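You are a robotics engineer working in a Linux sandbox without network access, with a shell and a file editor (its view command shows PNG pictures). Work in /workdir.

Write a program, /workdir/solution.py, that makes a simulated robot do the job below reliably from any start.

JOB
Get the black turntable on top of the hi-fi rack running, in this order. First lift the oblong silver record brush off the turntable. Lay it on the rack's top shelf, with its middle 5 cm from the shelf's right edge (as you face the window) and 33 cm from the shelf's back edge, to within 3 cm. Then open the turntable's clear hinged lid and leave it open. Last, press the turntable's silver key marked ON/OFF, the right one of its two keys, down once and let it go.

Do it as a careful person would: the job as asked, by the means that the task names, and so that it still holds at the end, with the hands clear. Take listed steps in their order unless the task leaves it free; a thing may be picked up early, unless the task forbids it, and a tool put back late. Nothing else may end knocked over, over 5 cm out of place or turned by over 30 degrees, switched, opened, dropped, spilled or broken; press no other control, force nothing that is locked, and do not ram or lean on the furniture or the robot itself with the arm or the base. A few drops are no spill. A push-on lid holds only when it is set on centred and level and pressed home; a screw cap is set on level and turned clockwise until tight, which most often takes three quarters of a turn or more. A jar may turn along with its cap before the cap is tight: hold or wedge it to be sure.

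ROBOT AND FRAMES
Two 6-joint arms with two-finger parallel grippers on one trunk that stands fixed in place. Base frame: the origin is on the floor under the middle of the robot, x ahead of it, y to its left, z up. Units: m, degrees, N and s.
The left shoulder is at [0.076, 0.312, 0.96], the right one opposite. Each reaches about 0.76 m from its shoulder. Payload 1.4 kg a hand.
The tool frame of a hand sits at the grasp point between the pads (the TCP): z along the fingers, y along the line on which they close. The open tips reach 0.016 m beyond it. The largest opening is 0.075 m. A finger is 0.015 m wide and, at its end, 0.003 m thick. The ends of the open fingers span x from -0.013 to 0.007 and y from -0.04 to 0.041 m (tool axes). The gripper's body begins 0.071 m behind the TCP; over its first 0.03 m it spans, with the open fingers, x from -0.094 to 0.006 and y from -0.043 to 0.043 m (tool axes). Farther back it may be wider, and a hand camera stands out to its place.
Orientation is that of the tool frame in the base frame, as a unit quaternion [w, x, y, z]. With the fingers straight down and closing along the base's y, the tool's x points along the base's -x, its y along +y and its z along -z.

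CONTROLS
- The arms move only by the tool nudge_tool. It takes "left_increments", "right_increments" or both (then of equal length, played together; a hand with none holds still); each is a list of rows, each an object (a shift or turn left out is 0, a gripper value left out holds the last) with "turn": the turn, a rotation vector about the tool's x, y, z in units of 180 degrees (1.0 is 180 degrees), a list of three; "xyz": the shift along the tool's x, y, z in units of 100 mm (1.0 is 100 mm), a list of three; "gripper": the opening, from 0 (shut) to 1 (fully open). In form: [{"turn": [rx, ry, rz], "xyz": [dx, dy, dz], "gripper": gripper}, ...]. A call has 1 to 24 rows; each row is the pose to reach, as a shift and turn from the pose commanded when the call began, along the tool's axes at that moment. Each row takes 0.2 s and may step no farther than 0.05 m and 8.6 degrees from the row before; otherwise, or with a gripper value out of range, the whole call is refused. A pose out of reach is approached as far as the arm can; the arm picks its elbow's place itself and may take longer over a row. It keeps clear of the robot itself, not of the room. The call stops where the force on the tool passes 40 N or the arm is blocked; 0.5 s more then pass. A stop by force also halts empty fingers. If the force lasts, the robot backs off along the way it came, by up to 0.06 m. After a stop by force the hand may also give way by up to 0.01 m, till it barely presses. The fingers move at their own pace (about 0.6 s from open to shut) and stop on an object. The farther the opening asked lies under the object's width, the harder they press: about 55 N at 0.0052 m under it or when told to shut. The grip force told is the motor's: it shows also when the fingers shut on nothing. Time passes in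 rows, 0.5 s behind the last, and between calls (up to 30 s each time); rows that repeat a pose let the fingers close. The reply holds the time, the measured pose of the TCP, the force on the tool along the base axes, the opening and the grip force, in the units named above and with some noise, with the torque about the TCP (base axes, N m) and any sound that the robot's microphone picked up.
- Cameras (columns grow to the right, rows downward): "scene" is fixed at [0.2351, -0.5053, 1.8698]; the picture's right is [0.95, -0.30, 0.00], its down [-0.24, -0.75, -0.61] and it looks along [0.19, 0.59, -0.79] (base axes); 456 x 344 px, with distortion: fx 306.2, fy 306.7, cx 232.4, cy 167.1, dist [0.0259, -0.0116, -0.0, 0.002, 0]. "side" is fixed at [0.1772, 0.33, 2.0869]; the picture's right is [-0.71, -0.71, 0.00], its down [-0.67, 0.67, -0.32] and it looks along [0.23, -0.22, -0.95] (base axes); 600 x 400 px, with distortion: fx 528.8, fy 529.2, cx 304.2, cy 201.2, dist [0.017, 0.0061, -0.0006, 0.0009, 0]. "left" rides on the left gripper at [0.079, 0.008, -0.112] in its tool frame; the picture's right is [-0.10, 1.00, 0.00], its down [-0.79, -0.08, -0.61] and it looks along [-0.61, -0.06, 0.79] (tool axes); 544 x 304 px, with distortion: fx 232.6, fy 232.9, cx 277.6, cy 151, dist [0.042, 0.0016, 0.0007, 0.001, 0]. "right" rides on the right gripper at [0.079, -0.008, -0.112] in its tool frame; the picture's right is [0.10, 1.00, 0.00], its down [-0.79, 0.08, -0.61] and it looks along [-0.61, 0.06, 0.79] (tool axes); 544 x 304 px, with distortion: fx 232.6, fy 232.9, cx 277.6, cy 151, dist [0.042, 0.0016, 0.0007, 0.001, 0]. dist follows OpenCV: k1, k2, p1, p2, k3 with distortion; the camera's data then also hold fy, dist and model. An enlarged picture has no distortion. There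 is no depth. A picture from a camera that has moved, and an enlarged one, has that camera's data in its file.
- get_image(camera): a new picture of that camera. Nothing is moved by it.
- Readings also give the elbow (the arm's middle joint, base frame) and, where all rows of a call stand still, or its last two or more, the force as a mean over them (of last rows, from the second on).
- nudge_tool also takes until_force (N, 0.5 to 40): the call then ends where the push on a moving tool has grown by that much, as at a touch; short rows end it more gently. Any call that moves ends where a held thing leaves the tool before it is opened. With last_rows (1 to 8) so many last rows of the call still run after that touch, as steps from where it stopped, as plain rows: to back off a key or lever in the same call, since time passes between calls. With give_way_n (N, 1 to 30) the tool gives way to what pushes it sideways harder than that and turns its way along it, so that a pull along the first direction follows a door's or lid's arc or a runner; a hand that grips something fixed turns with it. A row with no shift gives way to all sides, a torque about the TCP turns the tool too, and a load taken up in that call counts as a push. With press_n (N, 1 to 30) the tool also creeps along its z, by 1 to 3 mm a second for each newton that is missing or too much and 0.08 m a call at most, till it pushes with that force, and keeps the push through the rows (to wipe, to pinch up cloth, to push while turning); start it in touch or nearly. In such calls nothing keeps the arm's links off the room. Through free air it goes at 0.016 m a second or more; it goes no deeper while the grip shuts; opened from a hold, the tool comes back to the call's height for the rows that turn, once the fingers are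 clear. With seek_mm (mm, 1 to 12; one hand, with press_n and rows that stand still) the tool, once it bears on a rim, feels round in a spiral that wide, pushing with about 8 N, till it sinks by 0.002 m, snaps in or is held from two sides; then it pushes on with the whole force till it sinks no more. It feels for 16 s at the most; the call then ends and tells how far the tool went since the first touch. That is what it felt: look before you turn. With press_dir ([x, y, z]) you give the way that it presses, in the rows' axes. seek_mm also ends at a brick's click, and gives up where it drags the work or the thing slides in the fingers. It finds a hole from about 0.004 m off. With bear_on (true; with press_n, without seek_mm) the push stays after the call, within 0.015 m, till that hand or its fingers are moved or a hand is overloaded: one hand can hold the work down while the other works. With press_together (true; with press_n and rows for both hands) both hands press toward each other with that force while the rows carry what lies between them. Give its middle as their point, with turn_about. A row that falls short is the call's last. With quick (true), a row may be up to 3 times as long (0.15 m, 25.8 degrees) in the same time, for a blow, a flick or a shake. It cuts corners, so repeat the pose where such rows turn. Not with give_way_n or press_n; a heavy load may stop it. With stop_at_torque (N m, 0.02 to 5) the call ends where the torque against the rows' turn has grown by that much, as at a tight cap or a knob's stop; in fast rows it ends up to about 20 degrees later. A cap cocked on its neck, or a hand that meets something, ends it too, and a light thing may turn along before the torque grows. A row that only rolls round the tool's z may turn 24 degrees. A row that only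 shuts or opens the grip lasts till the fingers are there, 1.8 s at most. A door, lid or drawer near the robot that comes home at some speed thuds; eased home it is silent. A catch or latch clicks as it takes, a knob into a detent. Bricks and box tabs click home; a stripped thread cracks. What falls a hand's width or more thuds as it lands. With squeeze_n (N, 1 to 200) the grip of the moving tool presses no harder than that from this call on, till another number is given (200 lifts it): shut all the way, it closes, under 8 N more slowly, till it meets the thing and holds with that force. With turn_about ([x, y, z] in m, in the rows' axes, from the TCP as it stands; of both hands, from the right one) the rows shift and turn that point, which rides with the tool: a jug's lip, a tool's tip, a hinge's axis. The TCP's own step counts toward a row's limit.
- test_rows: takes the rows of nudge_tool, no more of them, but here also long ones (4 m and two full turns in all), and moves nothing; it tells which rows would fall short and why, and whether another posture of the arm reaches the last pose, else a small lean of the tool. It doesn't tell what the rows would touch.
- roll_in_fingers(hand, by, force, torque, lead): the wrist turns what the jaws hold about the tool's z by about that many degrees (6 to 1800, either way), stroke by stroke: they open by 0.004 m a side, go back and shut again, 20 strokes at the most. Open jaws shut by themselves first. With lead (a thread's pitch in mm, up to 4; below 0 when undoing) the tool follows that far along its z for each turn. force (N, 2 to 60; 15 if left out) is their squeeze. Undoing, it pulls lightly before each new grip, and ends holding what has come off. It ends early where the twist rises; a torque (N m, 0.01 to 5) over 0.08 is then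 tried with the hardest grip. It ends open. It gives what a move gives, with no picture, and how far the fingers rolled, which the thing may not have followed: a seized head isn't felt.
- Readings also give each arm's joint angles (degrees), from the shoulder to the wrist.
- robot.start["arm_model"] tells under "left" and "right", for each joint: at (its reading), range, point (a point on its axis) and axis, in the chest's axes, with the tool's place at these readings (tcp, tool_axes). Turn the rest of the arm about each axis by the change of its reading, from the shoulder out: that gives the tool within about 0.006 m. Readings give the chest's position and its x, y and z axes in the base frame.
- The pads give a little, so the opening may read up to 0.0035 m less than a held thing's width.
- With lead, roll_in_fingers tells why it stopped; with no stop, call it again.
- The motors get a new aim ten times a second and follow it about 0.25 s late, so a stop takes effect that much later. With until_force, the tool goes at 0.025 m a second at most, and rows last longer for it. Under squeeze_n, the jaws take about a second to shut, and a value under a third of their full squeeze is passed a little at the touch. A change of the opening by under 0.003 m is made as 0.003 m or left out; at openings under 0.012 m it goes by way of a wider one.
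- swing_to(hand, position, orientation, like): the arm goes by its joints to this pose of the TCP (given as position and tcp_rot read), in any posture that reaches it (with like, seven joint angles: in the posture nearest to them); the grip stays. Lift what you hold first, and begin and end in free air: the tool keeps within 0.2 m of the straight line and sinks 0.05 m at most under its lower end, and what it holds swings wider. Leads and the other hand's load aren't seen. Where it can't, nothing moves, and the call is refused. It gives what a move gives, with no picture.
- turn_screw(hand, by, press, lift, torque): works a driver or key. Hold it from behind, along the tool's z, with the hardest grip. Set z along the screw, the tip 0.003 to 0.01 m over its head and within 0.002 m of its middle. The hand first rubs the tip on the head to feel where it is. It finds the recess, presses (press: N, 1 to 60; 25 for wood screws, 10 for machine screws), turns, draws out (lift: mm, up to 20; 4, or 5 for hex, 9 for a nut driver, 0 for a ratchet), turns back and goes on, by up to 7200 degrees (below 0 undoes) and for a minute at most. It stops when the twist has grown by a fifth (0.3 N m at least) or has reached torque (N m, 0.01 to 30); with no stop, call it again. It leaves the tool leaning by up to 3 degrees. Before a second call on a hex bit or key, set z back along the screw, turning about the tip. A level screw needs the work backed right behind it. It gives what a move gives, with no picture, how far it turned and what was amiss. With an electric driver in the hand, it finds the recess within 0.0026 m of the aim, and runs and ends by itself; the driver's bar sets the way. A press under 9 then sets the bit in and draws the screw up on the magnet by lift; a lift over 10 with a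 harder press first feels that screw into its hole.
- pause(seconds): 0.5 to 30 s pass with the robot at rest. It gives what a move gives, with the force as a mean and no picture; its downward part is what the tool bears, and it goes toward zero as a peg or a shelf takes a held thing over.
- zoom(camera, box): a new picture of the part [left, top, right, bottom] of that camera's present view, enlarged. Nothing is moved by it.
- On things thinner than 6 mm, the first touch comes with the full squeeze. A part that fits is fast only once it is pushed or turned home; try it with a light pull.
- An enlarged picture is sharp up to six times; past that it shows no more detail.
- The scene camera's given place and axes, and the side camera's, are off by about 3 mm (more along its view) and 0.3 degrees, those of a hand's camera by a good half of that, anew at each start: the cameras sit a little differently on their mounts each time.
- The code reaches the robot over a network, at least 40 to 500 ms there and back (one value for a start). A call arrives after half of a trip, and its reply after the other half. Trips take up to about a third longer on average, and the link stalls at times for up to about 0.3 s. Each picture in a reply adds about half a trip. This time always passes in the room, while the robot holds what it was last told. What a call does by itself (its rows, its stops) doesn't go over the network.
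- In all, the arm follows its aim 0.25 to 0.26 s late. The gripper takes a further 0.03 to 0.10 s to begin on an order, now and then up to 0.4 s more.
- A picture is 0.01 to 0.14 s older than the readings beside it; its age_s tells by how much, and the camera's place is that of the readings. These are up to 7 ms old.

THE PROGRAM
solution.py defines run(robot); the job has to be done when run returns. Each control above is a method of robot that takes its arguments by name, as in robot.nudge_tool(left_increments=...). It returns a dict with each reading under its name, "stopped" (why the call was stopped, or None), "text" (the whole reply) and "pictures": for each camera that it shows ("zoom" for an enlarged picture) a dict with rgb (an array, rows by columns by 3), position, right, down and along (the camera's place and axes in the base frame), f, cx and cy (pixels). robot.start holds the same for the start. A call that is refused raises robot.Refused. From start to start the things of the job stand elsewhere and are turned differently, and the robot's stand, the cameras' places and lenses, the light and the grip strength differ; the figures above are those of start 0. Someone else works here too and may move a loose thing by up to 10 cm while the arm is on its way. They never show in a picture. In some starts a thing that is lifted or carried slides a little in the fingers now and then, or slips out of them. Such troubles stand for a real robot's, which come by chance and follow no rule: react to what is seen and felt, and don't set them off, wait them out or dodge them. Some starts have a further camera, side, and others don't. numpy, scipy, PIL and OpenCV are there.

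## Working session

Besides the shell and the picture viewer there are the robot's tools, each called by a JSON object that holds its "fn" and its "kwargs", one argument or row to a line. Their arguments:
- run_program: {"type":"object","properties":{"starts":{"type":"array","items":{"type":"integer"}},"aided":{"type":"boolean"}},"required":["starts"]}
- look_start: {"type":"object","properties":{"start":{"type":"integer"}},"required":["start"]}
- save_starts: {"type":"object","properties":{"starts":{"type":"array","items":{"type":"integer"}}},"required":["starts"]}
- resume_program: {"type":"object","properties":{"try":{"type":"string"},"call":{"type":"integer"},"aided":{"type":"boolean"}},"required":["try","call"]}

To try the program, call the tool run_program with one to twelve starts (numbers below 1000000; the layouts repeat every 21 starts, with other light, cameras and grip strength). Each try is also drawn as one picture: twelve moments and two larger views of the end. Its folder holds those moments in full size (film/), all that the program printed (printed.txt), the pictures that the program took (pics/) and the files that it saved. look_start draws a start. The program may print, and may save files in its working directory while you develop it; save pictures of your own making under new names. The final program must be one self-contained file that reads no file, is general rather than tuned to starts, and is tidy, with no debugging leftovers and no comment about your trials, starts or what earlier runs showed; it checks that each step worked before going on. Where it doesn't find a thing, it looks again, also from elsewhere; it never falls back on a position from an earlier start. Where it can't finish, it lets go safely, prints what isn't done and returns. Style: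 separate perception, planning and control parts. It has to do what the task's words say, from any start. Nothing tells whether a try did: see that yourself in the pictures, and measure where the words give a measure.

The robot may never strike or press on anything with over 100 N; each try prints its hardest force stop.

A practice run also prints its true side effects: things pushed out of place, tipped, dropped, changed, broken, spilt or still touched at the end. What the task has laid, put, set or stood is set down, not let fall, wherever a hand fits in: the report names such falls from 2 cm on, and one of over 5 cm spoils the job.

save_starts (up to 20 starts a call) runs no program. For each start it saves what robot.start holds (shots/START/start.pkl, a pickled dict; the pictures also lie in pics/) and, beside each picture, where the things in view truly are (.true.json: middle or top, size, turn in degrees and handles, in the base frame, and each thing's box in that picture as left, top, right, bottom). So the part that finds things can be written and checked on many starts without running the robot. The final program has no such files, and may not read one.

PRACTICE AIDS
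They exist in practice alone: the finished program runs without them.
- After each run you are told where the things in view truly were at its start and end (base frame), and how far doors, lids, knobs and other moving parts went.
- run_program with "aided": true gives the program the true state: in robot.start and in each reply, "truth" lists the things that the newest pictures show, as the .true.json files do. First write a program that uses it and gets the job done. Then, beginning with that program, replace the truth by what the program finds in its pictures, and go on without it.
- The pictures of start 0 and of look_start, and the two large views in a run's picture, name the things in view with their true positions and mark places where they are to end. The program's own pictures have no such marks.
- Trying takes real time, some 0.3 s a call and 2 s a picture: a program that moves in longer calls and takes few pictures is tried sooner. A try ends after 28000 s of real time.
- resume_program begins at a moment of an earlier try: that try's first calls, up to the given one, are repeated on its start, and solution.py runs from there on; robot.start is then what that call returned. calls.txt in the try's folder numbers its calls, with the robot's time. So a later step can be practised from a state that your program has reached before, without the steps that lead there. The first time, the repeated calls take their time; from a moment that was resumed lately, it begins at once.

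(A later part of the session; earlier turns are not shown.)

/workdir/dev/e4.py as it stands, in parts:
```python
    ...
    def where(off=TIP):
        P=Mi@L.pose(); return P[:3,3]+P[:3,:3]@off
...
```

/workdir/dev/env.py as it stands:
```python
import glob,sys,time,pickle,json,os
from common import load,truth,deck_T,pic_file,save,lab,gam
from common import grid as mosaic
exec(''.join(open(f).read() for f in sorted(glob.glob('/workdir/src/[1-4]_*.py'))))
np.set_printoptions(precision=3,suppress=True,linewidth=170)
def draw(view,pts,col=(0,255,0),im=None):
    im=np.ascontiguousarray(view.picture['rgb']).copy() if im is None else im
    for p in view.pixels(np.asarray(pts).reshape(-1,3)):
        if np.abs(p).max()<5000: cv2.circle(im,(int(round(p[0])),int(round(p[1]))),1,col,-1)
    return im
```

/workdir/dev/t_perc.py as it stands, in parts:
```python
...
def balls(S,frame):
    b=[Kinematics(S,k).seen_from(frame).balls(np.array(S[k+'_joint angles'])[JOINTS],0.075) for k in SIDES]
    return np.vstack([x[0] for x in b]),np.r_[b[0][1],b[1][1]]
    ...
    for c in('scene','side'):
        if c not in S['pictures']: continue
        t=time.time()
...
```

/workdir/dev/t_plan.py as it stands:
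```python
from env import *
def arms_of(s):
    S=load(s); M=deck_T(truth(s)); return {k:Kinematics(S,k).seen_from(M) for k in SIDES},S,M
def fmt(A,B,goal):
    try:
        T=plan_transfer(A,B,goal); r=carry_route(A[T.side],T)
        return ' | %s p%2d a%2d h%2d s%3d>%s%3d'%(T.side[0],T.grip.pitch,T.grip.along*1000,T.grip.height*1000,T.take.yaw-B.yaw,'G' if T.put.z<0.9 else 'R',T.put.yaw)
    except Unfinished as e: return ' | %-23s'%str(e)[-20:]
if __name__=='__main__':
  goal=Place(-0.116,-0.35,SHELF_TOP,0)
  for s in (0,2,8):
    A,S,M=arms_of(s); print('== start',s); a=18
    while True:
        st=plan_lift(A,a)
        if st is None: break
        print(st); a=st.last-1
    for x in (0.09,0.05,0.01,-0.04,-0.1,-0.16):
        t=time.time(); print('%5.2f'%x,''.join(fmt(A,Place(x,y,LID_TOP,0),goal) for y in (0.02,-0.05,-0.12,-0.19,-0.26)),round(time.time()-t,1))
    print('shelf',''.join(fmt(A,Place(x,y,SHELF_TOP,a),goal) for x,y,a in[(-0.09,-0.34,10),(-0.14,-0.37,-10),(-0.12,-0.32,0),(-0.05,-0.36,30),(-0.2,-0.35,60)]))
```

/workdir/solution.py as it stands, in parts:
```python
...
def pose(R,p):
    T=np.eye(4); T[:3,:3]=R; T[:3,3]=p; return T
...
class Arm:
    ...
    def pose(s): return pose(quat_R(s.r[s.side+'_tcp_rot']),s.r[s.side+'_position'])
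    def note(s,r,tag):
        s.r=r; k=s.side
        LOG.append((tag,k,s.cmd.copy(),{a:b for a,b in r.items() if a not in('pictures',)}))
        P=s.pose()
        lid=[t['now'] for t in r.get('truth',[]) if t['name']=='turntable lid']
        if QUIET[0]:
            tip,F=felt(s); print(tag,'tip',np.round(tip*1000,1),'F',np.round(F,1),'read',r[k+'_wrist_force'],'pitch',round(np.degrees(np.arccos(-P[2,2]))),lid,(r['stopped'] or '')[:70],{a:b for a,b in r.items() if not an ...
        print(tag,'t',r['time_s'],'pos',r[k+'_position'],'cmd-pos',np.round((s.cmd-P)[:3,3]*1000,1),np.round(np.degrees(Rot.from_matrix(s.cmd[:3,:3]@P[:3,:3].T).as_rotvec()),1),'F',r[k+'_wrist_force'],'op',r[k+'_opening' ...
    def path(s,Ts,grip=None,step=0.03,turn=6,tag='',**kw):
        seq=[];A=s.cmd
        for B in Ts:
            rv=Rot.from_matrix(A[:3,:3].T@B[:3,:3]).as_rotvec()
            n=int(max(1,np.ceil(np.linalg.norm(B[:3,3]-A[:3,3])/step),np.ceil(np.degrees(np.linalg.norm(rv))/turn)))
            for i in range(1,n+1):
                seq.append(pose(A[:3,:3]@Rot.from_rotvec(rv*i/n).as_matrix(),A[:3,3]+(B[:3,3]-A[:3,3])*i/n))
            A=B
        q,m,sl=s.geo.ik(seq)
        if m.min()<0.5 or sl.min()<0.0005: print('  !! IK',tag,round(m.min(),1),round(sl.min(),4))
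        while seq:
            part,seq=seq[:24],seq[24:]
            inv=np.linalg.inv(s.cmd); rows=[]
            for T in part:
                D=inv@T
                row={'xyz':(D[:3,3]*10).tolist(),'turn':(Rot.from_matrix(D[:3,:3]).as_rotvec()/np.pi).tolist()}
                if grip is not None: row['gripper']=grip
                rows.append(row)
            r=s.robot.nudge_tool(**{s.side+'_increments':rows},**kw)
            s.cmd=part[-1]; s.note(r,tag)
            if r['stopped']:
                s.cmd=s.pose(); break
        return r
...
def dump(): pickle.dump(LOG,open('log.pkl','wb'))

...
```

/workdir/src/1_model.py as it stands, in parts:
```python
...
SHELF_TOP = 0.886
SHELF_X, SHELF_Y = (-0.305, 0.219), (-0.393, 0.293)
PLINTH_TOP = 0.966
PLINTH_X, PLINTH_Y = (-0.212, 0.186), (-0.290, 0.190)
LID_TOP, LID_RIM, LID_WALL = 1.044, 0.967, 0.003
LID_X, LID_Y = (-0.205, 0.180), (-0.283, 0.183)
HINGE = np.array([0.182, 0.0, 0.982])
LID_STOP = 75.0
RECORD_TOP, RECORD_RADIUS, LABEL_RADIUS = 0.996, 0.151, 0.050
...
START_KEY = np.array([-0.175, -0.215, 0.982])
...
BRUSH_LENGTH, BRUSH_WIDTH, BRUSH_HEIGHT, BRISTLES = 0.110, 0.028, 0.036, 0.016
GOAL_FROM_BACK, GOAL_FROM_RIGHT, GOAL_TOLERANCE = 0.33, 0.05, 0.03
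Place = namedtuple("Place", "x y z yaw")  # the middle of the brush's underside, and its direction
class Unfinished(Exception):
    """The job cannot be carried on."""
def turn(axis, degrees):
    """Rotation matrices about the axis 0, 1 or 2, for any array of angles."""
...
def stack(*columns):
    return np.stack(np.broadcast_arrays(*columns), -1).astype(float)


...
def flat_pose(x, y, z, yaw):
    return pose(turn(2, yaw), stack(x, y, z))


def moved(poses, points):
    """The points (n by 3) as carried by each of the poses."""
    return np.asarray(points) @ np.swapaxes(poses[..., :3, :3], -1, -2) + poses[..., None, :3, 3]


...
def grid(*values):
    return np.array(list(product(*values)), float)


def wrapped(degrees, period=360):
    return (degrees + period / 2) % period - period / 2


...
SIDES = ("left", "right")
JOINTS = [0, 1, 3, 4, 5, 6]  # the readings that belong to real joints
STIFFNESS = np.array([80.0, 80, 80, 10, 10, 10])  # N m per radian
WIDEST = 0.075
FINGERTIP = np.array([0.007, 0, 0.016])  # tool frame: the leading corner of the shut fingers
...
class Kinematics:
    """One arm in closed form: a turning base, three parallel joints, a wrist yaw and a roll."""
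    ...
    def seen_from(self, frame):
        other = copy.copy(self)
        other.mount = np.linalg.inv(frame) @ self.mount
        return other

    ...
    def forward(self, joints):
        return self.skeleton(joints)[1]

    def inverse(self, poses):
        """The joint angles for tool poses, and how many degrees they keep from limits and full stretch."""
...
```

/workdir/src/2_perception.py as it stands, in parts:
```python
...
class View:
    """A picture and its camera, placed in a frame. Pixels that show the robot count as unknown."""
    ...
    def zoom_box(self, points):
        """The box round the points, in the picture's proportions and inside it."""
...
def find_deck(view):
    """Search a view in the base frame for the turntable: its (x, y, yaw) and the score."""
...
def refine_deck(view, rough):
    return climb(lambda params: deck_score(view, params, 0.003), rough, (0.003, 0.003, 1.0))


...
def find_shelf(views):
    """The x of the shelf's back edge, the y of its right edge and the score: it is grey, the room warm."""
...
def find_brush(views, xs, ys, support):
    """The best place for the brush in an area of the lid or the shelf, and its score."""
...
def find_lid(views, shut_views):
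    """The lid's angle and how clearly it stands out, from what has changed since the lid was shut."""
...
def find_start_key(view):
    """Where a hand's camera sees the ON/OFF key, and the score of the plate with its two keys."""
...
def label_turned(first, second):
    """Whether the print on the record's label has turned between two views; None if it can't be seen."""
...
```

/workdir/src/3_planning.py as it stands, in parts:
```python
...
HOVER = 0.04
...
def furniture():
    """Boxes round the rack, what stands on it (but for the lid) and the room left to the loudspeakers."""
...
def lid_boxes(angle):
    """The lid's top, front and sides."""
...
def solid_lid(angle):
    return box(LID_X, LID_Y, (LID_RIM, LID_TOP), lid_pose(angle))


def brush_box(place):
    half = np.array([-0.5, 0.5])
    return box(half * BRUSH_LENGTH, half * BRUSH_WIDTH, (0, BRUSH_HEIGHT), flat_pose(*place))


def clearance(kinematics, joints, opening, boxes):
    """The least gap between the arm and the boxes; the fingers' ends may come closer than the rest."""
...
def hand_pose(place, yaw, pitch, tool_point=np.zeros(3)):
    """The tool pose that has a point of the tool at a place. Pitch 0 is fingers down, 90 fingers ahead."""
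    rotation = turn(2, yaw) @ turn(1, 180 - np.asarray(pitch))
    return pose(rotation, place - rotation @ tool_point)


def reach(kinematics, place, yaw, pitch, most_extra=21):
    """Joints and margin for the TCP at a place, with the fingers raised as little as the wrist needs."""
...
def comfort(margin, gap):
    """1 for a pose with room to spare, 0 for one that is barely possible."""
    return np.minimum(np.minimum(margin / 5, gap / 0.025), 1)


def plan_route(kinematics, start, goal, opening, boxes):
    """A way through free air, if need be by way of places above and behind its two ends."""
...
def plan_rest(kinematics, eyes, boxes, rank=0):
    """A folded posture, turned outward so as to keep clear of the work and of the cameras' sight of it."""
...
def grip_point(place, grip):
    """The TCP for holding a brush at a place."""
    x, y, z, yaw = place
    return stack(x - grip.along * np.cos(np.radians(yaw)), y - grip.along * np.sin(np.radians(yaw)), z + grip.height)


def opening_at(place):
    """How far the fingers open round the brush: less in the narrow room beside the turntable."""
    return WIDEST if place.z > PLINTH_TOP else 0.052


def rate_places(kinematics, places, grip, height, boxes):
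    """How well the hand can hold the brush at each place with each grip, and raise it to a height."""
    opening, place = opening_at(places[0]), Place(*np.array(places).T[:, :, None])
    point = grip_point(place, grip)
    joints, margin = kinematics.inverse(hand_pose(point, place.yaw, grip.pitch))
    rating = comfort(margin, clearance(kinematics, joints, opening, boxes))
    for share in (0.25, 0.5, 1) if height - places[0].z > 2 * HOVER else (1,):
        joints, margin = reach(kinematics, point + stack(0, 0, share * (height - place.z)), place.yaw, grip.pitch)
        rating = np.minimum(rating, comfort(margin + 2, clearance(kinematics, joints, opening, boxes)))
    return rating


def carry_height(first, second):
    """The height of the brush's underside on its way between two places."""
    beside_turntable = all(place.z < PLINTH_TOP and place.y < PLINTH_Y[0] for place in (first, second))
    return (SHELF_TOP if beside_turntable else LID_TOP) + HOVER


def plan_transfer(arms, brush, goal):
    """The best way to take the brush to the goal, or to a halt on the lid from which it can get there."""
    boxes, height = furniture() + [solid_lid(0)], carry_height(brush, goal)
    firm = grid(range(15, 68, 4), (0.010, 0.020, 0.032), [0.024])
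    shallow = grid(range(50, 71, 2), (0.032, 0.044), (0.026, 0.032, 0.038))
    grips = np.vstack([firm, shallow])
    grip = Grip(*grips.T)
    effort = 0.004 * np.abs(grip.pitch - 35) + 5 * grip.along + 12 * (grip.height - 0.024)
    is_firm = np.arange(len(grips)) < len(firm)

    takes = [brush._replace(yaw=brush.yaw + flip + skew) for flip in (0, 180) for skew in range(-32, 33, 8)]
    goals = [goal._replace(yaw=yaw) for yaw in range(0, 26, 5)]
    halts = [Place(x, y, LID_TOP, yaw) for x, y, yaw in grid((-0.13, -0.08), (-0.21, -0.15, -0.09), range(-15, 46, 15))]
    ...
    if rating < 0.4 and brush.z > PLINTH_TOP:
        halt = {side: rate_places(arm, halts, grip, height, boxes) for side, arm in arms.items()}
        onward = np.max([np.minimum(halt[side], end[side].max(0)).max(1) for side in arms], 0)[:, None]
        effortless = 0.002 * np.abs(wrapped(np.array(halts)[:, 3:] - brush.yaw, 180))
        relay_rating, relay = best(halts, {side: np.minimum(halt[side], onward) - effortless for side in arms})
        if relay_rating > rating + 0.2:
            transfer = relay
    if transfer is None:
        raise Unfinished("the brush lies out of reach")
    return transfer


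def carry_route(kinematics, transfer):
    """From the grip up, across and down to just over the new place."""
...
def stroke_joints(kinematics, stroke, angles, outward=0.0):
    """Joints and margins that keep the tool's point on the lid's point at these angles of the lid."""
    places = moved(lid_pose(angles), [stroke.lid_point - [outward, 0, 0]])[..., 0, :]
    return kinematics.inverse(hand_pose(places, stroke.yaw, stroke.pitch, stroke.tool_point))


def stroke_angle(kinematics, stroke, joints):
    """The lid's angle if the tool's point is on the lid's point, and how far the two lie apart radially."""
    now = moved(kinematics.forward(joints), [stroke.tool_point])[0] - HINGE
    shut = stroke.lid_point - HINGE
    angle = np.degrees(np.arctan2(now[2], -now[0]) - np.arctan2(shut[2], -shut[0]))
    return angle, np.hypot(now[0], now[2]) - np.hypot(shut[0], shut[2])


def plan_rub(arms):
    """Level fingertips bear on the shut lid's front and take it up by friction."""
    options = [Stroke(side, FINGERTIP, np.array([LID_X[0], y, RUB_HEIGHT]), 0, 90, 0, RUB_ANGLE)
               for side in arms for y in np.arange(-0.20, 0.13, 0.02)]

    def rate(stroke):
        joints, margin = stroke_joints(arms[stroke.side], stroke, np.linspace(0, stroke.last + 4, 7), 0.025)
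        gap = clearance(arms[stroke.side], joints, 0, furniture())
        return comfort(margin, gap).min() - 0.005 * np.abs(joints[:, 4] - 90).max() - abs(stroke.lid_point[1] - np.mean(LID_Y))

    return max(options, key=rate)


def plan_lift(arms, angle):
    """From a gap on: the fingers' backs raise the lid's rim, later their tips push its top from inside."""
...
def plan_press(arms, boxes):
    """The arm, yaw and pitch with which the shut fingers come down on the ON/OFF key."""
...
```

```bash
cd /workdir/src; python - <<'EOF'
s=open('3_planning.py').read()
s=s.replace("shallow = grid(range(50, 71, 2), (0.032, 0.044), (0.026, 0.032, 0.038))","shallow = grid(range(50, 71, 2), (0.032, 0.044, 0.052), (0.026, 0.032, 0.038))")
a=s.index("    joints, margin = kinematics.inverse(hand_pose(point, place.yaw, grip.pitch))"); b=s.index("def carry_height")
s=s[:a]+'''    stations = [kinematics.inverse(hand_pose(point, place.yaw, grip.pitch))]
    for share in (0.25, 0.5, 1) if height - places[0].z > 2 * HOVER else (1,):
        joints, margin = reach(kinematics, point + stack(0, 0, share * (height - place.z)), place.yaw, grip.pitch)
        stations.append((joints, margin + 2))
    joints, margin = (np.array(part) for part in zip(*stations))
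    gap, possible = np.zeros(margin.shape), margin.min(0) > 0
    gap[:, possible] = clearance(kinematics, joints[:, possible], opening, boxes)
    return comfort(margin, gap).min(0)


'''+s[b:]
open('3_planning.py','w').write(s)
EOF
cat > 4_control.py <<'EOF'
# --------------------------------------------------------------------------------------------------
# Control
# --------------------------------------------------------------------------------------------------

class Blocked(Unfinished):
    """A move ended before its goal."""


class Arm:
    """Moves one arm. Its joints are springs: the force on the tool follows from how far they lag their aim."""

    def __init__(self, robot, side):
        self.robot, self.side, self.reading = robot, side, robot.start
        self.kinematics = Kinematics(robot.start, side)
        self.aim = self.joints

    @property
    def joints(self):
        return np.array(self.reading[self.side + "_joint angles"], float)[JOINTS]

    @property
    def opening(self):
        return self.reading[self.side + "_opening"]

    @property
    def holds_brush(self):
        return BRUSH_WIDTH - 0.008 < self.opening < BRUSH_HEIGHT + 0.008

    def place_of(self, tool_point=np.zeros(3), joints=None):
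        return moved(self.kinematics.forward(self.joints if joints is None else joints), [tool_point])[0]

    def lag(self):
        return self.place_of() - self.place_of(joints=self.aim)

    def force(self, tool_point):
        """The force with which a point of the tool pushes."""
        weights = np.array([1, 1, 1, 4, 6, 6.0])
        torques = STIFFNESS * np.radians(self.aim - self.joints)
        jacobian = self.kinematics.jacobian(self.joints, tool_point)
        return np.linalg.lstsq(jacobian.T * weights[:, None], torques * weights, rcond=None)[0]

    def follow(self, route, step=0.03, opening=None, **options):
        """Pass through the route's joint angles, in rows no longer than the step."""
        way = [self.aim]
        for goal in route:
            poses = self.kinematics.forward(np.linspace(way[-1], goal, 9))
            shifts, turns = relative(poses[:-1], poses[1:])
            rows = 8 * max(np.linalg.norm(shifts, axis=1).max() / step, np.linalg.norm(turns, axis=1).max() / 6)
            way.extend(np.linspace(way[-1], goal, int(rows) + 2)[1:])
        gripper = {} if opening is None else {"gripper": opening / WIDEST}
        for first in range(1, len(way), 24):
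            part = np.array(way[first:first + 24])
            shifts, turns = relative(self.kinematics.forward(self.aim), self.kinematics.forward(part))
            rows = [{"xyz": (shift * 10).tolist(), "turn": (angle / 180).tolist(), **gripper}
                    for shift, angle in zip(shifts, turns)]
            self.reading = self.robot.nudge_tool(**{self.side + "_increments": rows}, **options)
            self.aim = part[-1]
            reason = self.reading["stopped"] or next((key for key in self.reading if "out of reach" in key), None)
            if reason:
                self.aim = self.joints
                raise Blocked(f"the {self.side} arm stopped: {reason}")

    def move(self, route, **options):
        """Follow a route through free air and check that the hand has arrived."""
        self.follow(route, **options)
        if np.linalg.norm(self.lag()) > 0.025:
            self.relax()
            raise Blocked(f"the {self.side} hand was held up on its way")

    def push(self, joints, tool_point, force, step=0.008):
        """Go to the joint angles while pushing with a force: aim so much farther as the springs give."""
        torques = self.kinematics.jacobian(joints, tool_point).T @ force
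        low, high = self.kinematics.limits.T
        aim = np.clip(joints + np.degrees(torques / STIFFNESS), low + 0.5, high - 0.5)
        aim[2] = max(aim[2], 8 - self.kinematics.bend)
        self.follow([aim], step)

    def relax(self):
        self.follow([self.joints], 0.01)

    def set_fingers(self, opening, squeeze=30):
        self.follow([self.aim] * 2, opening=opening, squeeze_n=squeeze)


def relative(origins, poses):
    """The shifts and rotation vectors (degrees) that lead from poses to others, in the first ones' axes."""
    steps = np.linalg.inv(origins) @ poses
    return steps[:, :3, 3], Rotation.from_matrix(steps[:, :3, :3]).as_rotvec(degrees=True)


class Eyes:
    """Takes pictures and hands them on as views in the deck frame."""

    def __init__(self, robot, arms):
        self.robot, self.arms = robot, arms
        self.overviews = {name: picture for name, picture in robot.start["pictures"].items() if name not in SIDES}
        self.frames = {name: np.eye(4) for name in self.overviews}  # the deck frame as each camera sees it
        self.frame = np.eye(4)

    def robot_balls(self):
        balls = [arm.kinematics.balls(arm.joints, arm.opening) for arm in self.arms.values()]
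        return np.vstack([centres for centres, _ in balls]), np.concatenate([radii for _, radii in balls])

    def places(self):
        return [View(self.overviews[name], frame).eye for name, frame in self.frames.items()]

    def overview(self, name):
        self.overviews[name] = self.robot.get_image(camera=name)["pictures"][name]
        return View(self.overviews[name], self.frames[name], self.robot_balls())

    def close_up(self, name, xs, ys, zs):
        """A fixed camera's enlarged view of a part of the room."""
        frame = self.frames[name]
        box = View(self.overviews[name], frame).zoom_box(grid(xs, ys, zs))
        return View(self.robot.zoom(camera=name, box=box)["pictures"]["zoom"], frame, self.robot_balls())

    def close_ups(self, xs, ys, zs):
        return [self.close_up(name, xs, ys, zs) for name in self.frames]

    def from_hand(self, side):
        return View(self.robot.get_image(camera=side)["pictures"][side], self.frame)


def around(middle, half):
    return middle - half, middle + half


class Job:
    LID_SWEEP = ((LID_X[0], 0.25), LID_Y, (PLINTH_TOP, 1.30))

    def __init__(self, robot):
        self.robot = robot
        self.arms = {side: Arm(robot, side) for side in SIDES}
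        self.eyes = Eyes(robot, self.arms)
        self.goal = self.brush = self.shut_views = None
        self.lid_angle = 0.0
        self.resting = set()

    @property
    def models(self):
        return {side: arm.kinematics for side, arm in self.arms.items()}

    # ---- getting about

    def obstacles(self):
        return furniture() + [solid_lid(self.lid_angle)] + ([brush_box(self.brush)] if self.brush else [])

    def travel(self, arm, joints, opening=None, boxes=None):
        self.resting.discard(arm.side)
        width = max(arm.opening, opening or 0)
        arm.move(plan_route(arm.kinematics, arm.aim, joints, width, boxes or self.obstacles()), opening=opening)

    def rest(self, sides=SIDES, rank=0):
        for side in sides:
            if rank or side not in self.resting:
                arm = self.arms[side]
                self.travel(arm, plan_rest(arm.kinematics, self.eyes.places(), self.obstacles(), rank))
                self.resting.add(side)

    def employ(self, side):
        """The arm of that side, once the other is out of its way."""
        self.rest([other for other in SIDES if other != side])
        return self.arms[side]

    # ---- finding the turntable and the shelf

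    def survey(self):
        for attempt in range(4):
            found = {name: find_deck(self.eyes.overview(name)) for name in self.eyes.frames}
            found = {name: params for name, (params, quality) in found.items() if quality > 0.9}
            if found:
                break
            for arm in self.arms.values():
                arm.move([np.r_[arm.aim[0], -20, 110, 60, 90, 0]] + [[-30.0 * attempt, -20, 110, 60, 90, 0]])
        else:
            raise Unfinished("the turntable was not found")
        self.adopt({name: flat_pose(x, y, 0, yaw) for name, (x, y, yaw) in found.items()})
        self.rest()
        frames = {}
        for name, frame in self.eyes.frames.items():
            view = self.eyes.close_up(name, PLINTH_X, PLINTH_Y, (PLINTH_TOP, LID_TOP))
            (x, y, yaw), _ = refine_deck(view, (0, 0, 0))
            frames[name] = frame @ flat_pose(x, y, 0, yaw)
        self.adopt(frames)
        for attempt in range(1, 4):
            back, right, quality = find_shelf(self.eyes.close_ups(SHELF_X, SHELF_Y, [SHELF_TOP]))
            if quality > 0.3:
                self.goal = Place(back - GOAL_FROM_BACK, right + GOAL_FROM_RIGHT, SHELF_TOP, 0)
                return
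            self.rest(rank=attempt)
        raise Unfinished("the shelf's edges were not found")

    def adopt(self, frames):
        """Work in the mean of the deck frames that the cameras have found."""
        weights = [View(self.eyes.overviews[name], frame).axes[2, 2] ** 4 for name, frame in frames.items()]
        mean = np.average(list(frames.values()), 0, weights)
        frame = flat_pose(mean[0, 3], mean[1, 3], 0, np.degrees(np.arctan2(mean[1, 0], mean[0, 0])))
        for arm in self.arms.values():
            arm.kinematics = arm.kinematics.seen_from(np.linalg.inv(self.eyes.frame) @ frame)
        self.eyes.frames, self.eyes.frame = frames, frame

    # ---- the brush

    def look_near(self, place, half):
        """The brush near a place, or None."""
        xs, ys = around(place.x, half), around(place.y, half)
        views = self.eyes.close_ups(around(place.x, half + 0.07), around(place.y, half + 0.07), [place.z + 0.02])
        if place.z > PLINTH_TOP:
            xs, ys = np.clip(xs, *LID_X), np.clip(ys, *LID_Y)
        found, quality = find_brush(views, xs, ys, place.z)
        return found if quality > 0.42 else None

    def look_for_brush(self):
        areas = [(LID_X, LID_Y, LID_TOP), (SHELF_X, (SHELF_Y[0], PLINTH_Y[0]), SHELF_TOP),
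                 ((SHELF_X[0], PLINTH_X[0]), SHELF_Y, SHELF_TOP)]
        for attempt in range(4):
            self.rest(rank=attempt)
            found = self.brush and self.look_near(self.brush, 0.03)
            if found:
                return found
            views = self.eyes.close_ups(PLINTH_X, (SHELF_Y[0], LID_Y[1]), (PLINTH_TOP, LID_TOP))
            rough, _ = max((find_brush(views, *area) for area in areas), key=lambda result: result[1])
            found = self.look_near(rough, 0.03)
            if found:
                return found
        raise Unfinished("the brush was not found")

    def lay_brush_aside(self):
        for _ in range(10):
            self.brush = self.look_for_brush()
            miss = np.hypot(self.brush.x - self.goal.x, self.brush.y - self.goal.y)
            if self.brush.z == SHELF_TOP and miss < 0.65 * GOAL_TOLERANCE:
                return
            try:
                transfer = self.hover_over_brush()
                if transfer and self.take_brush(transfer):
                    self.carry_brush(transfer)
            except Blocked as trouble:
                print(trouble)
        raise Unfinished("the brush could not be laid in its place")

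    def hover_over_brush(self):
        """Bring the open hand over the brush, following it if it has been moved. Gives the transfer."""
        target = self.goal._replace(y=self.goal.y - 0.005)
        for _ in range(4):
            transfer = plan_transfer(self.models, self.brush, target)
            arm = self.employ(transfer.side)
            self.travel(arm, carry_route(arm.kinematics, transfer)[0], opening_at(self.brush))
            self.eyes.from_hand(arm.side)
            seen = self.look_near(self.brush, 0.12)
            if seen is None:
                return transfer
            shift, self.brush = np.subtract(seen, self.brush), seen
            if np.hypot(*shift[:2]) < 0.008 and abs(wrapped(shift[3], 180)) < 8:
                return transfer
        return None

    def take_brush(self, transfer):
        arm, take = self.arms[transfer.side], transfer.take
        hover = arm.aim
        heights = stack(0, 0, [HOVER / 2, 0])
        route = reach(arm.kinematics, grip_point(take, transfer.grip) + heights, take.yaw, transfer.grip.pitch, 0)[0]
        route[0] = (hover + route[1]) / 2
        arm.follow(route, 0.012)
        if arm.lag()[2] < 0.012:
            arm.set_fingers(0)
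            if arm.holds_brush:
                return True
            arm.set_fingers(opening_at(take))
        arm.move([hover], step=0.015)
        return False

    def carry_brush(self, transfer):
        arm = self.arms[transfer.side]
        route = carry_route(arm.kinematics, transfer)
        self.eyes.from_hand(arm.side)
        arm.move(route[:1], step=0.015)
        self.eyes.from_hand(arm.side)
        arm.move(route[1:], step=0.02)
        self.eyes.from_hand(arm.side)
        self.set_down(arm, transfer.put, transfer.grip)

    def set_down(self, arm, place, grip):
        """Lower the brush till it stands, which shows in the hand no longer sinking; let go and rise."""
        hover, point, lags = arm.aim, grip_point(place, grip), []
        for height in np.arange(HOVER - 0.008, -0.022, -0.006):
            arm.follow([reach(arm.kinematics, point + [0, 0, height], place.yaw, grip.pitch)[0]], 0.004)
            lags.append(arm.lag()[2])
            if lags[-1] > max(np.median(lags[:3]), 0) + 0.008:
                break
        self.brush = place
        arm.relax()
        arm.set_fingers(0.052)
        arm.move([hover], step=0.015)

    # ---- the lid

    def open_lid(self):
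        self.rest()
        self.shut_views = self.eyes.close_ups(*self.LID_SWEEP)
        for attempt in range(8):
            try:
                if self.lid_angle < 13:
                    self.rub_lid_up(18 + 4 * min(attempt, 3))
                else:
                    stroke = plan_lift(self.models, self.lid_angle)
                    if stroke is None:
                        break
                    self.lift_lid(stroke)
            except Blocked as trouble:
                print(trouble)
            self.lid_angle = self.look_at_lid()
            if self.lid_angle > LID_STOP - 6:
                break
        if self.lid_angle < 0.8 * LID_STOP:
            raise Unfinished("the lid would not open fully")

    def look_at_lid(self):
        self.rest()
        angle, clearness = find_lid(self.eyes.close_ups(*self.LID_SWEEP), self.shut_views)
        return angle if clearness > 1.8 else 0.0

    def advance(self, arm, stroke, angle, pressure=0.0, most=20.0):
        """Take the tool on to an angle of the lid, keeping up the push along its arc and a pressure across it."""
        now, outward = stroke_angle(arm.kinematics, stroke, arm.joints)
        inward, _, onward = turn(1, now + np.degrees(np.arctan2(*((stroke.lid_point - HINGE)[[2, 0]] * [1, -1])))).T
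        effort = np.clip(arm.force(stroke.tool_point) @ onward, 0, most)
        joints, _ = stroke_joints(arm.kinematics, stroke, angle, outward if pressure else 0.0)
        arm.push(joints, stroke.tool_point, effort * onward + pressure * inward)
        return effort

    def rub_lid_up(self, pressure):
        stroke = plan_rub(self.models)
        arm, start = self.employ(stroke.side), self.lid_angle
        self.travel(arm, stroke_joints(arm.kinematics, stroke, start, 0.025)[0], 0)
        arm.follow([stroke_joints(arm.kinematics, stroke, start, 0.008)[0]], 0.006)
        try:
            for _ in range(8):
                before = stroke_angle(arm.kinematics, stroke, arm.joints)[1]
                self.advance(arm, stroke, start, pressure, 0)
                wall = stroke_angle(arm.kinematics, stroke, arm.joints)[1]
                if before - wall < 0.001 and arm.force(FINGERTIP)[0] > 0.6 * pressure:
                    break
            for _ in range(30):
                angle, outward = stroke_angle(arm.kinematics, stroke, arm.joints)
                if angle > stroke.last or outward < min(wall - 0.012, -0.015):
                    break
                self.advance(arm, stroke, angle + 2, pressure, 0.8 * pressure)
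        finally:
            self.lid_angle = max(stroke_angle(arm.kinematics, stroke, arm.joints)[0], 0)
            arm.relax()
            arm.follow([stroke_joints(arm.kinematics, stroke, self.lid_angle, 0.035)[0]], 0.012)

    def lift_lid(self, stroke):
        arm = self.employ(stroke.side)
        under = stroke_joints(arm.kinematics, stroke, stroke.first - 5)[0]
        boxes = furniture() + lid_boxes(self.lid_angle)
        self.travel(arm, withdrawn(arm.kinematics, under, self.lid_angle), 0)
        arm.move(straight(arm.kinematics, arm.aim, under), step=0.02)
        try:
            stalls = 0
            for _ in range(40):
                angle = stroke_angle(arm.kinematics, stroke, arm.joints)[0]
                if angle > stroke.last - 1.5 or stalls > 1:
                    break
                effort = self.advance(arm, stroke, min(angle + 4, stroke.last))
                gain = stroke_angle(arm.kinematics, stroke, arm.joints)[0] - angle
                stalls += gain < 0.5 and (effort > 19 or (angle > LID_STOP - 6 and effort > 8))
        finally:
            self.lid_angle = max(stroke_angle(arm.kinematics, stroke, arm.joints)[0], self.lid_angle)
            arm.relax()
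            under = stroke_joints(arm.kinematics, stroke, min(self.lid_angle, stroke.last) - 5)[0]
            arm.follow([under] + straight(arm.kinematics, under, withdrawn(arm.kinematics, under, self.lid_angle)), 0.02)

    # ---- the key

    def platter_turns(self):
        """True or False, or None where no camera shows the label well."""
        label = (around(0, 0.09), around(0, 0.09), [RECORD_TOP])
        for name in self.eyes.frames:
            views = [self.eyes.close_up(name, *label) for _ in range(3)]
            verdicts = [label_turned(first, second) for first, second in zip(views, views[1:])]
            if None not in verdicts:
                return any(verdicts)
        return None

    def switch_on(self):
        for attempt in range(3):
            clicked = False
            try:
                clicked = self.press_key()
            except Blocked as trouble:
                print(trouble)
            self.rest()
            turning = self.platter_turns()
            if turning or (clicked and turning is None):
                return
            if turning is None:
                raise Unfinished("it cannot be seen whether the turntable runs")
        raise Unfinished("the turntable did not start")

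    def press_key(self):
        boxes = furniture() + lid_boxes(self.lid_angle) + [brush_box(self.brush)]
        side, yaw, pitch = plan_press(self.models, boxes)
        arm = self.employ(side)

        def over(place, height):
            return arm.kinematics.inverse(hand_pose(place + [0, 0, height], yaw, pitch, FINGERTIP))[0]

        hover, key = over(START_KEY, 0.06), START_KEY
        self.travel(arm, hover, 0)
        for height in (0.04, 0.02):
            arm.move([over(key, height)], step=0.01)
            key, quality = find_start_key(self.eyes.from_hand(side))
            if quality < 0.5:
                arm.move([hover])
                raise Blocked("the hand's camera did not find the ON/OFF key")
        offset = np.zeros(3)
        for height in (0.012, 0.006):
            arm.follow([over(key - offset, height)], 0.004)
            offset += 0.7 * (arm.place_of(FINGERTIP) - key) * [1, 1, 0]
        clicked = False
        try:
            for force in np.arange(3, 31, 3):
                arm.push(over(key - offset, -0.004), FINGERTIP, [0, 0, -force], 0.003)
                if clicked:
                    break
                clicked = "click" in str(arm.reading.get("heard"))
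        finally:
            arm.follow([over(key, 0.02), hover], 0.015)
        return clicked


def run(robot):
    job = Job(robot)
    steps = [("find the turntable", job.survey), ("lay the brush on the shelf", job.lay_brush_aside),
             ("open the lid", job.open_lid), ("press the ON/OFF key", job.switch_on)]
    for done, (_, step) in enumerate(steps):
        try:
            step()
        except (Unfinished, robot.Refused) as trouble:
            print(f"Stopped: {trouble}. Not done: {', '.join(name for name, _ in steps[done:])}.")
            return
    print("Done: the brush lies on the shelf, the lid is open and the turntable runs.")
EOF
python - <<'EOF'
s=open('/workdir/src/3_planning.py').read()
s=s.replace('''def plan_rub(arms):''','''def straight(kinematics, start, goal):
    """A route along which the tool keeps the goal's orientation and moves in a line."""
    first, last = kinematics.forward(np.array([start, goal]))
    return list(kinematics.inverse(pose(last[:3, :3], np.linspace(first[:3, 3], last[:3, 3], 6)[1:]))[0])


def withdrawn(kinematics, joints, lid_angle):
    """The nearest pose behind this one in which the hand is out from under the lid."""
    tool = kinematics.forward(joints)
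    back = np.arange(0.02, 0.25, 0.01)[:, None] * np.cross([0, 0, 1], tool[:3, 1])
    options, margin = kinematics.inverse(pose(tool[:3, :3], tool[:3, 3] + back))
    rating = np.minimum(clearance(kinematics, options, 0, [solid_lid(lid_angle)]), 0.04)
    return options[np.where(margin > 0.5, rating, -1).argmax()]


def plan_rub(arms):''')
open('/workdir/src/3_planning.py','w').write(s)
EOF
cat > ../dev/aid.py <<'EOF'


# ===== development logging (not part of the final program) =====
import pickle, time, traceback
_LOG=[]; _STATE={'truth':{},'n':0,'job':None,'t':0}
def _truth(r):
    for t in r.get('truth',[]) or []: _STATE['truth'][t['name']]=t
def _M():
    l=_STATE['truth'].get('turntable lid')
    if l is None: return None
    a=np.array(l['axis']); a=a/np.linalg.norm(a); u=np.array([a[1],-a[0],0])
    M=np.eye(4); M[:3,0]=u; M[:3,1]=a; M[:2,3]=(np.array(l['pivot'])-0.182*u+0.05*a)[:2]; return M
def _tr():
    M=_M()
    if M is None: return None
    T=_STATE['truth']; b=T.get('carbon record brush'); y0=np.degrees(np.arctan2(M[1,0],M[0,0]))
    return dict(M=M,brush=np.r_[moved(np.linalg.inv(M),[b['centre']])[0],wrapped(b['yaw']-y0,180),b['tilt']] if b else None,lid=T['turntable lid']['now'],key=T.get('black turntable start key',{}).get('now'))
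_out=open('trace.txt','w')
def _p(*a): print('%3d %5.1f'%(_STATE['n'],_STATE['t']),*a,file=_out,flush=True)
def _f(x,k=1000): return '['+' '.join('%.0f'%(v*k) for v in x)+']'
def _ts():
    t=_tr()
    return '' if not t or t['brush'] is None else ' | b'+_f(t['brush'][:3])+_f(t['brush'][3:],1)+' lid %.1f'%t['lid']
class _Proxy:
    def __init__(s,r): s._r=r; s.start=r.start; s.Refused=r.Refused; _truth(r.start)
    def __getattr__(s,n):
        f=getattr(s._r,n)
        def g(**k):
            _STATE['n']+=1; r=f(**k); _truth(r); _STATE['t']=r.get('time_s',_STATE['t']); return r
        return g
def _wrap_perception(name):
    f=globals()[name]
    def g(*a):
        r=f(*a)
        def pack(v):
            if isinstance(v,View): return ('view',)+v.made
            if isinstance(v,list): return [pack(x) for x in v]
            return tuple(v) if isinstance(v,tuple) else v
        _LOG.append((name,_STATE['n'],[pack(x) for x in a],repr(r),_tr()))
        with np.printoptions(precision=3,suppress=True,legacy='1.25'):
            if name=='find_brush': _p('  SEE brush',_f(r[0][:3]),'%.0f q%.2f'%(r[0].yaw,r[1]),_ts())
            else: _p('  SEE',name,r,_ts())
        return r
    globals()[name]=g
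_vi=View.__init__
def _vinit(s,picture,frame,robot_balls=((),())):
    _vi(s,picture,frame,robot_balls); s.made=(picture,frame,robot_balls)
View.__init__=_vinit
for _n in [n for n in list(globals()) if n.startswith('find_') or n in('label_turned','brush_slid','brush_stays')]: _wrap_perception(_n)
_fh=Eyes.from_hand
def _from_hand(s,side,*a):
    v=_fh(s,side,*a); arm=s.arms[side]; _LOG.append(('hand',_STATE['n'],[('view',)+v.made,arm.kinematics.forward(arm.joints),arm.opening,_STATE['job'].brush and tuple(_STATE['job'].brush)],'',_tr())); return v
Eyes.from_hand=_from_hand
_fo=Arm.follow
def _follow(s,route,*a,**k):
    try: _fo(s,route,*a,**k)
    finally:
        r=s.reading; T=s.kinematics.forward(s.joints)
        extra={a:b for a,b in r.items() if not any(w in a for w in ('left_','right_','chest','truth','pictures','text','stopped','time_s','joints allow'))}
        _p(s.side[0],traceback.extract_stack()[-2].name[:6],_f(T[:3,3]),'p%.0f'%np.degrees(np.arccos(-T[2,2])),'lag',_f(s.lag()),'F',_f(s.force(FINGERTIP),1),_f(r[s.side+'_wrist_force'],1),'op%.0f'%(s.opening*1000),_ts(),r['stopped'] or '',extra or '')
Arm.follow=_follow
def _wrap_plan(name):
    f=globals()[name]
    def g(*a):
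        r=f(*a)
        with np.printoptions(precision=3,suppress=True,legacy='1.25'):
            import re; _p('PLAN',re.sub(r'(\.\d{3})\d+',r'\1',repr(r)))
        return r
    globals()[name]=g
for _n in('plan_transfer','plan_rub','plan_lift','plan_press'): _wrap_plan(_n)
_ji=Job.__init__
def _jinit(s,robot):
    _ji(s,robot); _STATE['job']=s
    if NO_SIDE(robot):
        s.eyes.frames.pop('side',None); _p('NO SIDE')
Job.__init__=_jinit
_run=run
def run(robot):
    try: _run(_Proxy(robot))
    finally:
        j=_STATE['job']; M=_M()
        if M is not None:
            E=np.linalg.inv(M)@j.eyes.frame; _p('deck error',_f(E[:2,3]),'%.2f'%np.degrees(np.arctan2(E[1,0],E[0,0])),'goal',j.goal and _f(j.goal[:2]),_ts())
        pickle.dump(_LOG,open('log.pkl','wb'))
EOF
cat > ../dev/build.sh <<'EOF'
#!/bin/bash
# build.sh [dev [noside-expr]]
cd /workdir; cat src/[1-4]_*.py > solution.py
if [ "$1" = dev ]; then cat dev/aid.py >> solution.py; echo "def NO_SIDE(robot): return ${2:-False}" >> solution.py; fi
python -c "import ast;ast.parse(open('solution.py').read())"
EOF
chmod +x ../dev/build.sh; ../dev/build.sh dev
```

```text
(no output)
```

{"fn": "run_program", "kwargs": {
  "starts": [0],
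  "aided": true
}}

```text
start 0: the program ran to its end; ended at 217 s after 117 calls; force stops 0; side effects: none; picture: runs/013_start0/film.png
truly, at the start (base frame, m): carbon record brush middle [0.485, 0.108, 1.062], turned 0.0 degrees; turntable lid middle [0.571, 0.254, 1.028], turned to -0.0 degrees (shut 0.0, open 75.0); black turntable start key middle [0.415, 0.089, 0.98], slid to -0.0 (shut 0.0, open 0.002); brass weight middle [0.415, 0.436, 0.986], turned -90.0 degrees; fir cone middle [0.451, -0.478, 0.967], turned -96.0 degrees; stylus box lid middle [0.459, 0.537, 0.916], turned to -0.0 degrees (shut 0.0, open 105.0); stylus box middle [0.46, 0.537, 0.899], turned -90.0 degrees; fir cone middle [0.399, -0.605, 0.965], turned 76.0 degrees; right speaker grille middle [0.373, -0.549, 0.639], turned -102.0 degrees; black turntable speed key middle [0.415, 0.129, 0.98], slid to -0.0 (shut 0.0, open 0.002); red ornament middle [0.4, 0.001, 0.649], turned -90.0 degrees; right loudspeaker middle [0.491, -0.574, 0.638], turned -102.0 degrees; record middle [0.59, 0.304, 0.995], turned -90.0 degrees; black turntable platter middle [0.59, 0.304, 0.981], turned to -0.0 degrees (shut 0.0, open 360.0); disc player power key middle [0.398, 0.435, 0.675], slid to -0.0 (shut 0.0, open 0.002); disc player next key middle [0.398, 0.066, 0.701], slid to -0.0 (shut 0.0, open 0.002)
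truly, at the end (base frame, m): carbon record brush middle [0.478, -0.042, 0.904], turned 11.0 degrees; turntable lid middle [0.765, 0.254, 1.188], turned to 75.0 degrees (shut 0.0, open 75.0); black turntable start key middle [0.415, 0.089, 0.98], slid to -0.0 (shut 0.0, open 0.002); fir cone middle [0.451, -0.478, 0.967], turned -96.0 degrees; brass weight middle [0.415, 0.436, 0.986], turned -90.0 degrees; fir cone middle [0.399, -0.605, 0.965], turned 76.0 degrees; stylus box lid middle [0.459, 0.537, 0.916], turned to -0.0 degrees (shut 0.0, open 105.0); black turntable speed key middle [0.415, 0.129, 0.98], slid to -0.0 (shut 0.0, open 0.002)
truly, parts that move: turntable lid turns from 0 (shut) to 75 (open) degrees: -0 at the start, -0 to 75 on the way, 75 at the end; black turntable start key slides from 0 (shut) to 2 (open) mm: -0 at the start, -0 to 2 on the way, -0 at the end; stylus box lid turns from 0 (shut) to 105 (open) degrees: -0 at the start, -0 to -0 on the way, -0 at the end; black turntable speed key slides from 0 (shut) to 2 (open) mm: -0 at the start, -0 to -0 on the way, -0 at the end; black turntable platter turns from 0 (shut) to 360 (open) degrees: -0 at the start, -0 to 2035.9 on the way, 2035.9 at the end; disc player power key slides from 0 (shut) to 2 (open) mm: -0 at the start, -0 to -0 on the way, -0 at the end; disc player next key slides from 0 (shut) to 2 (open) mm: -0 at the start, -0 to -0 on the way, -0 at the end; disc player back key slides from 0 (shut) to 2 (open) mm: -0 at the start, -0 to -0 on the way, -0 at the end
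Done: the brush lies on the shelf, the lid is open and the turntable runs.
```

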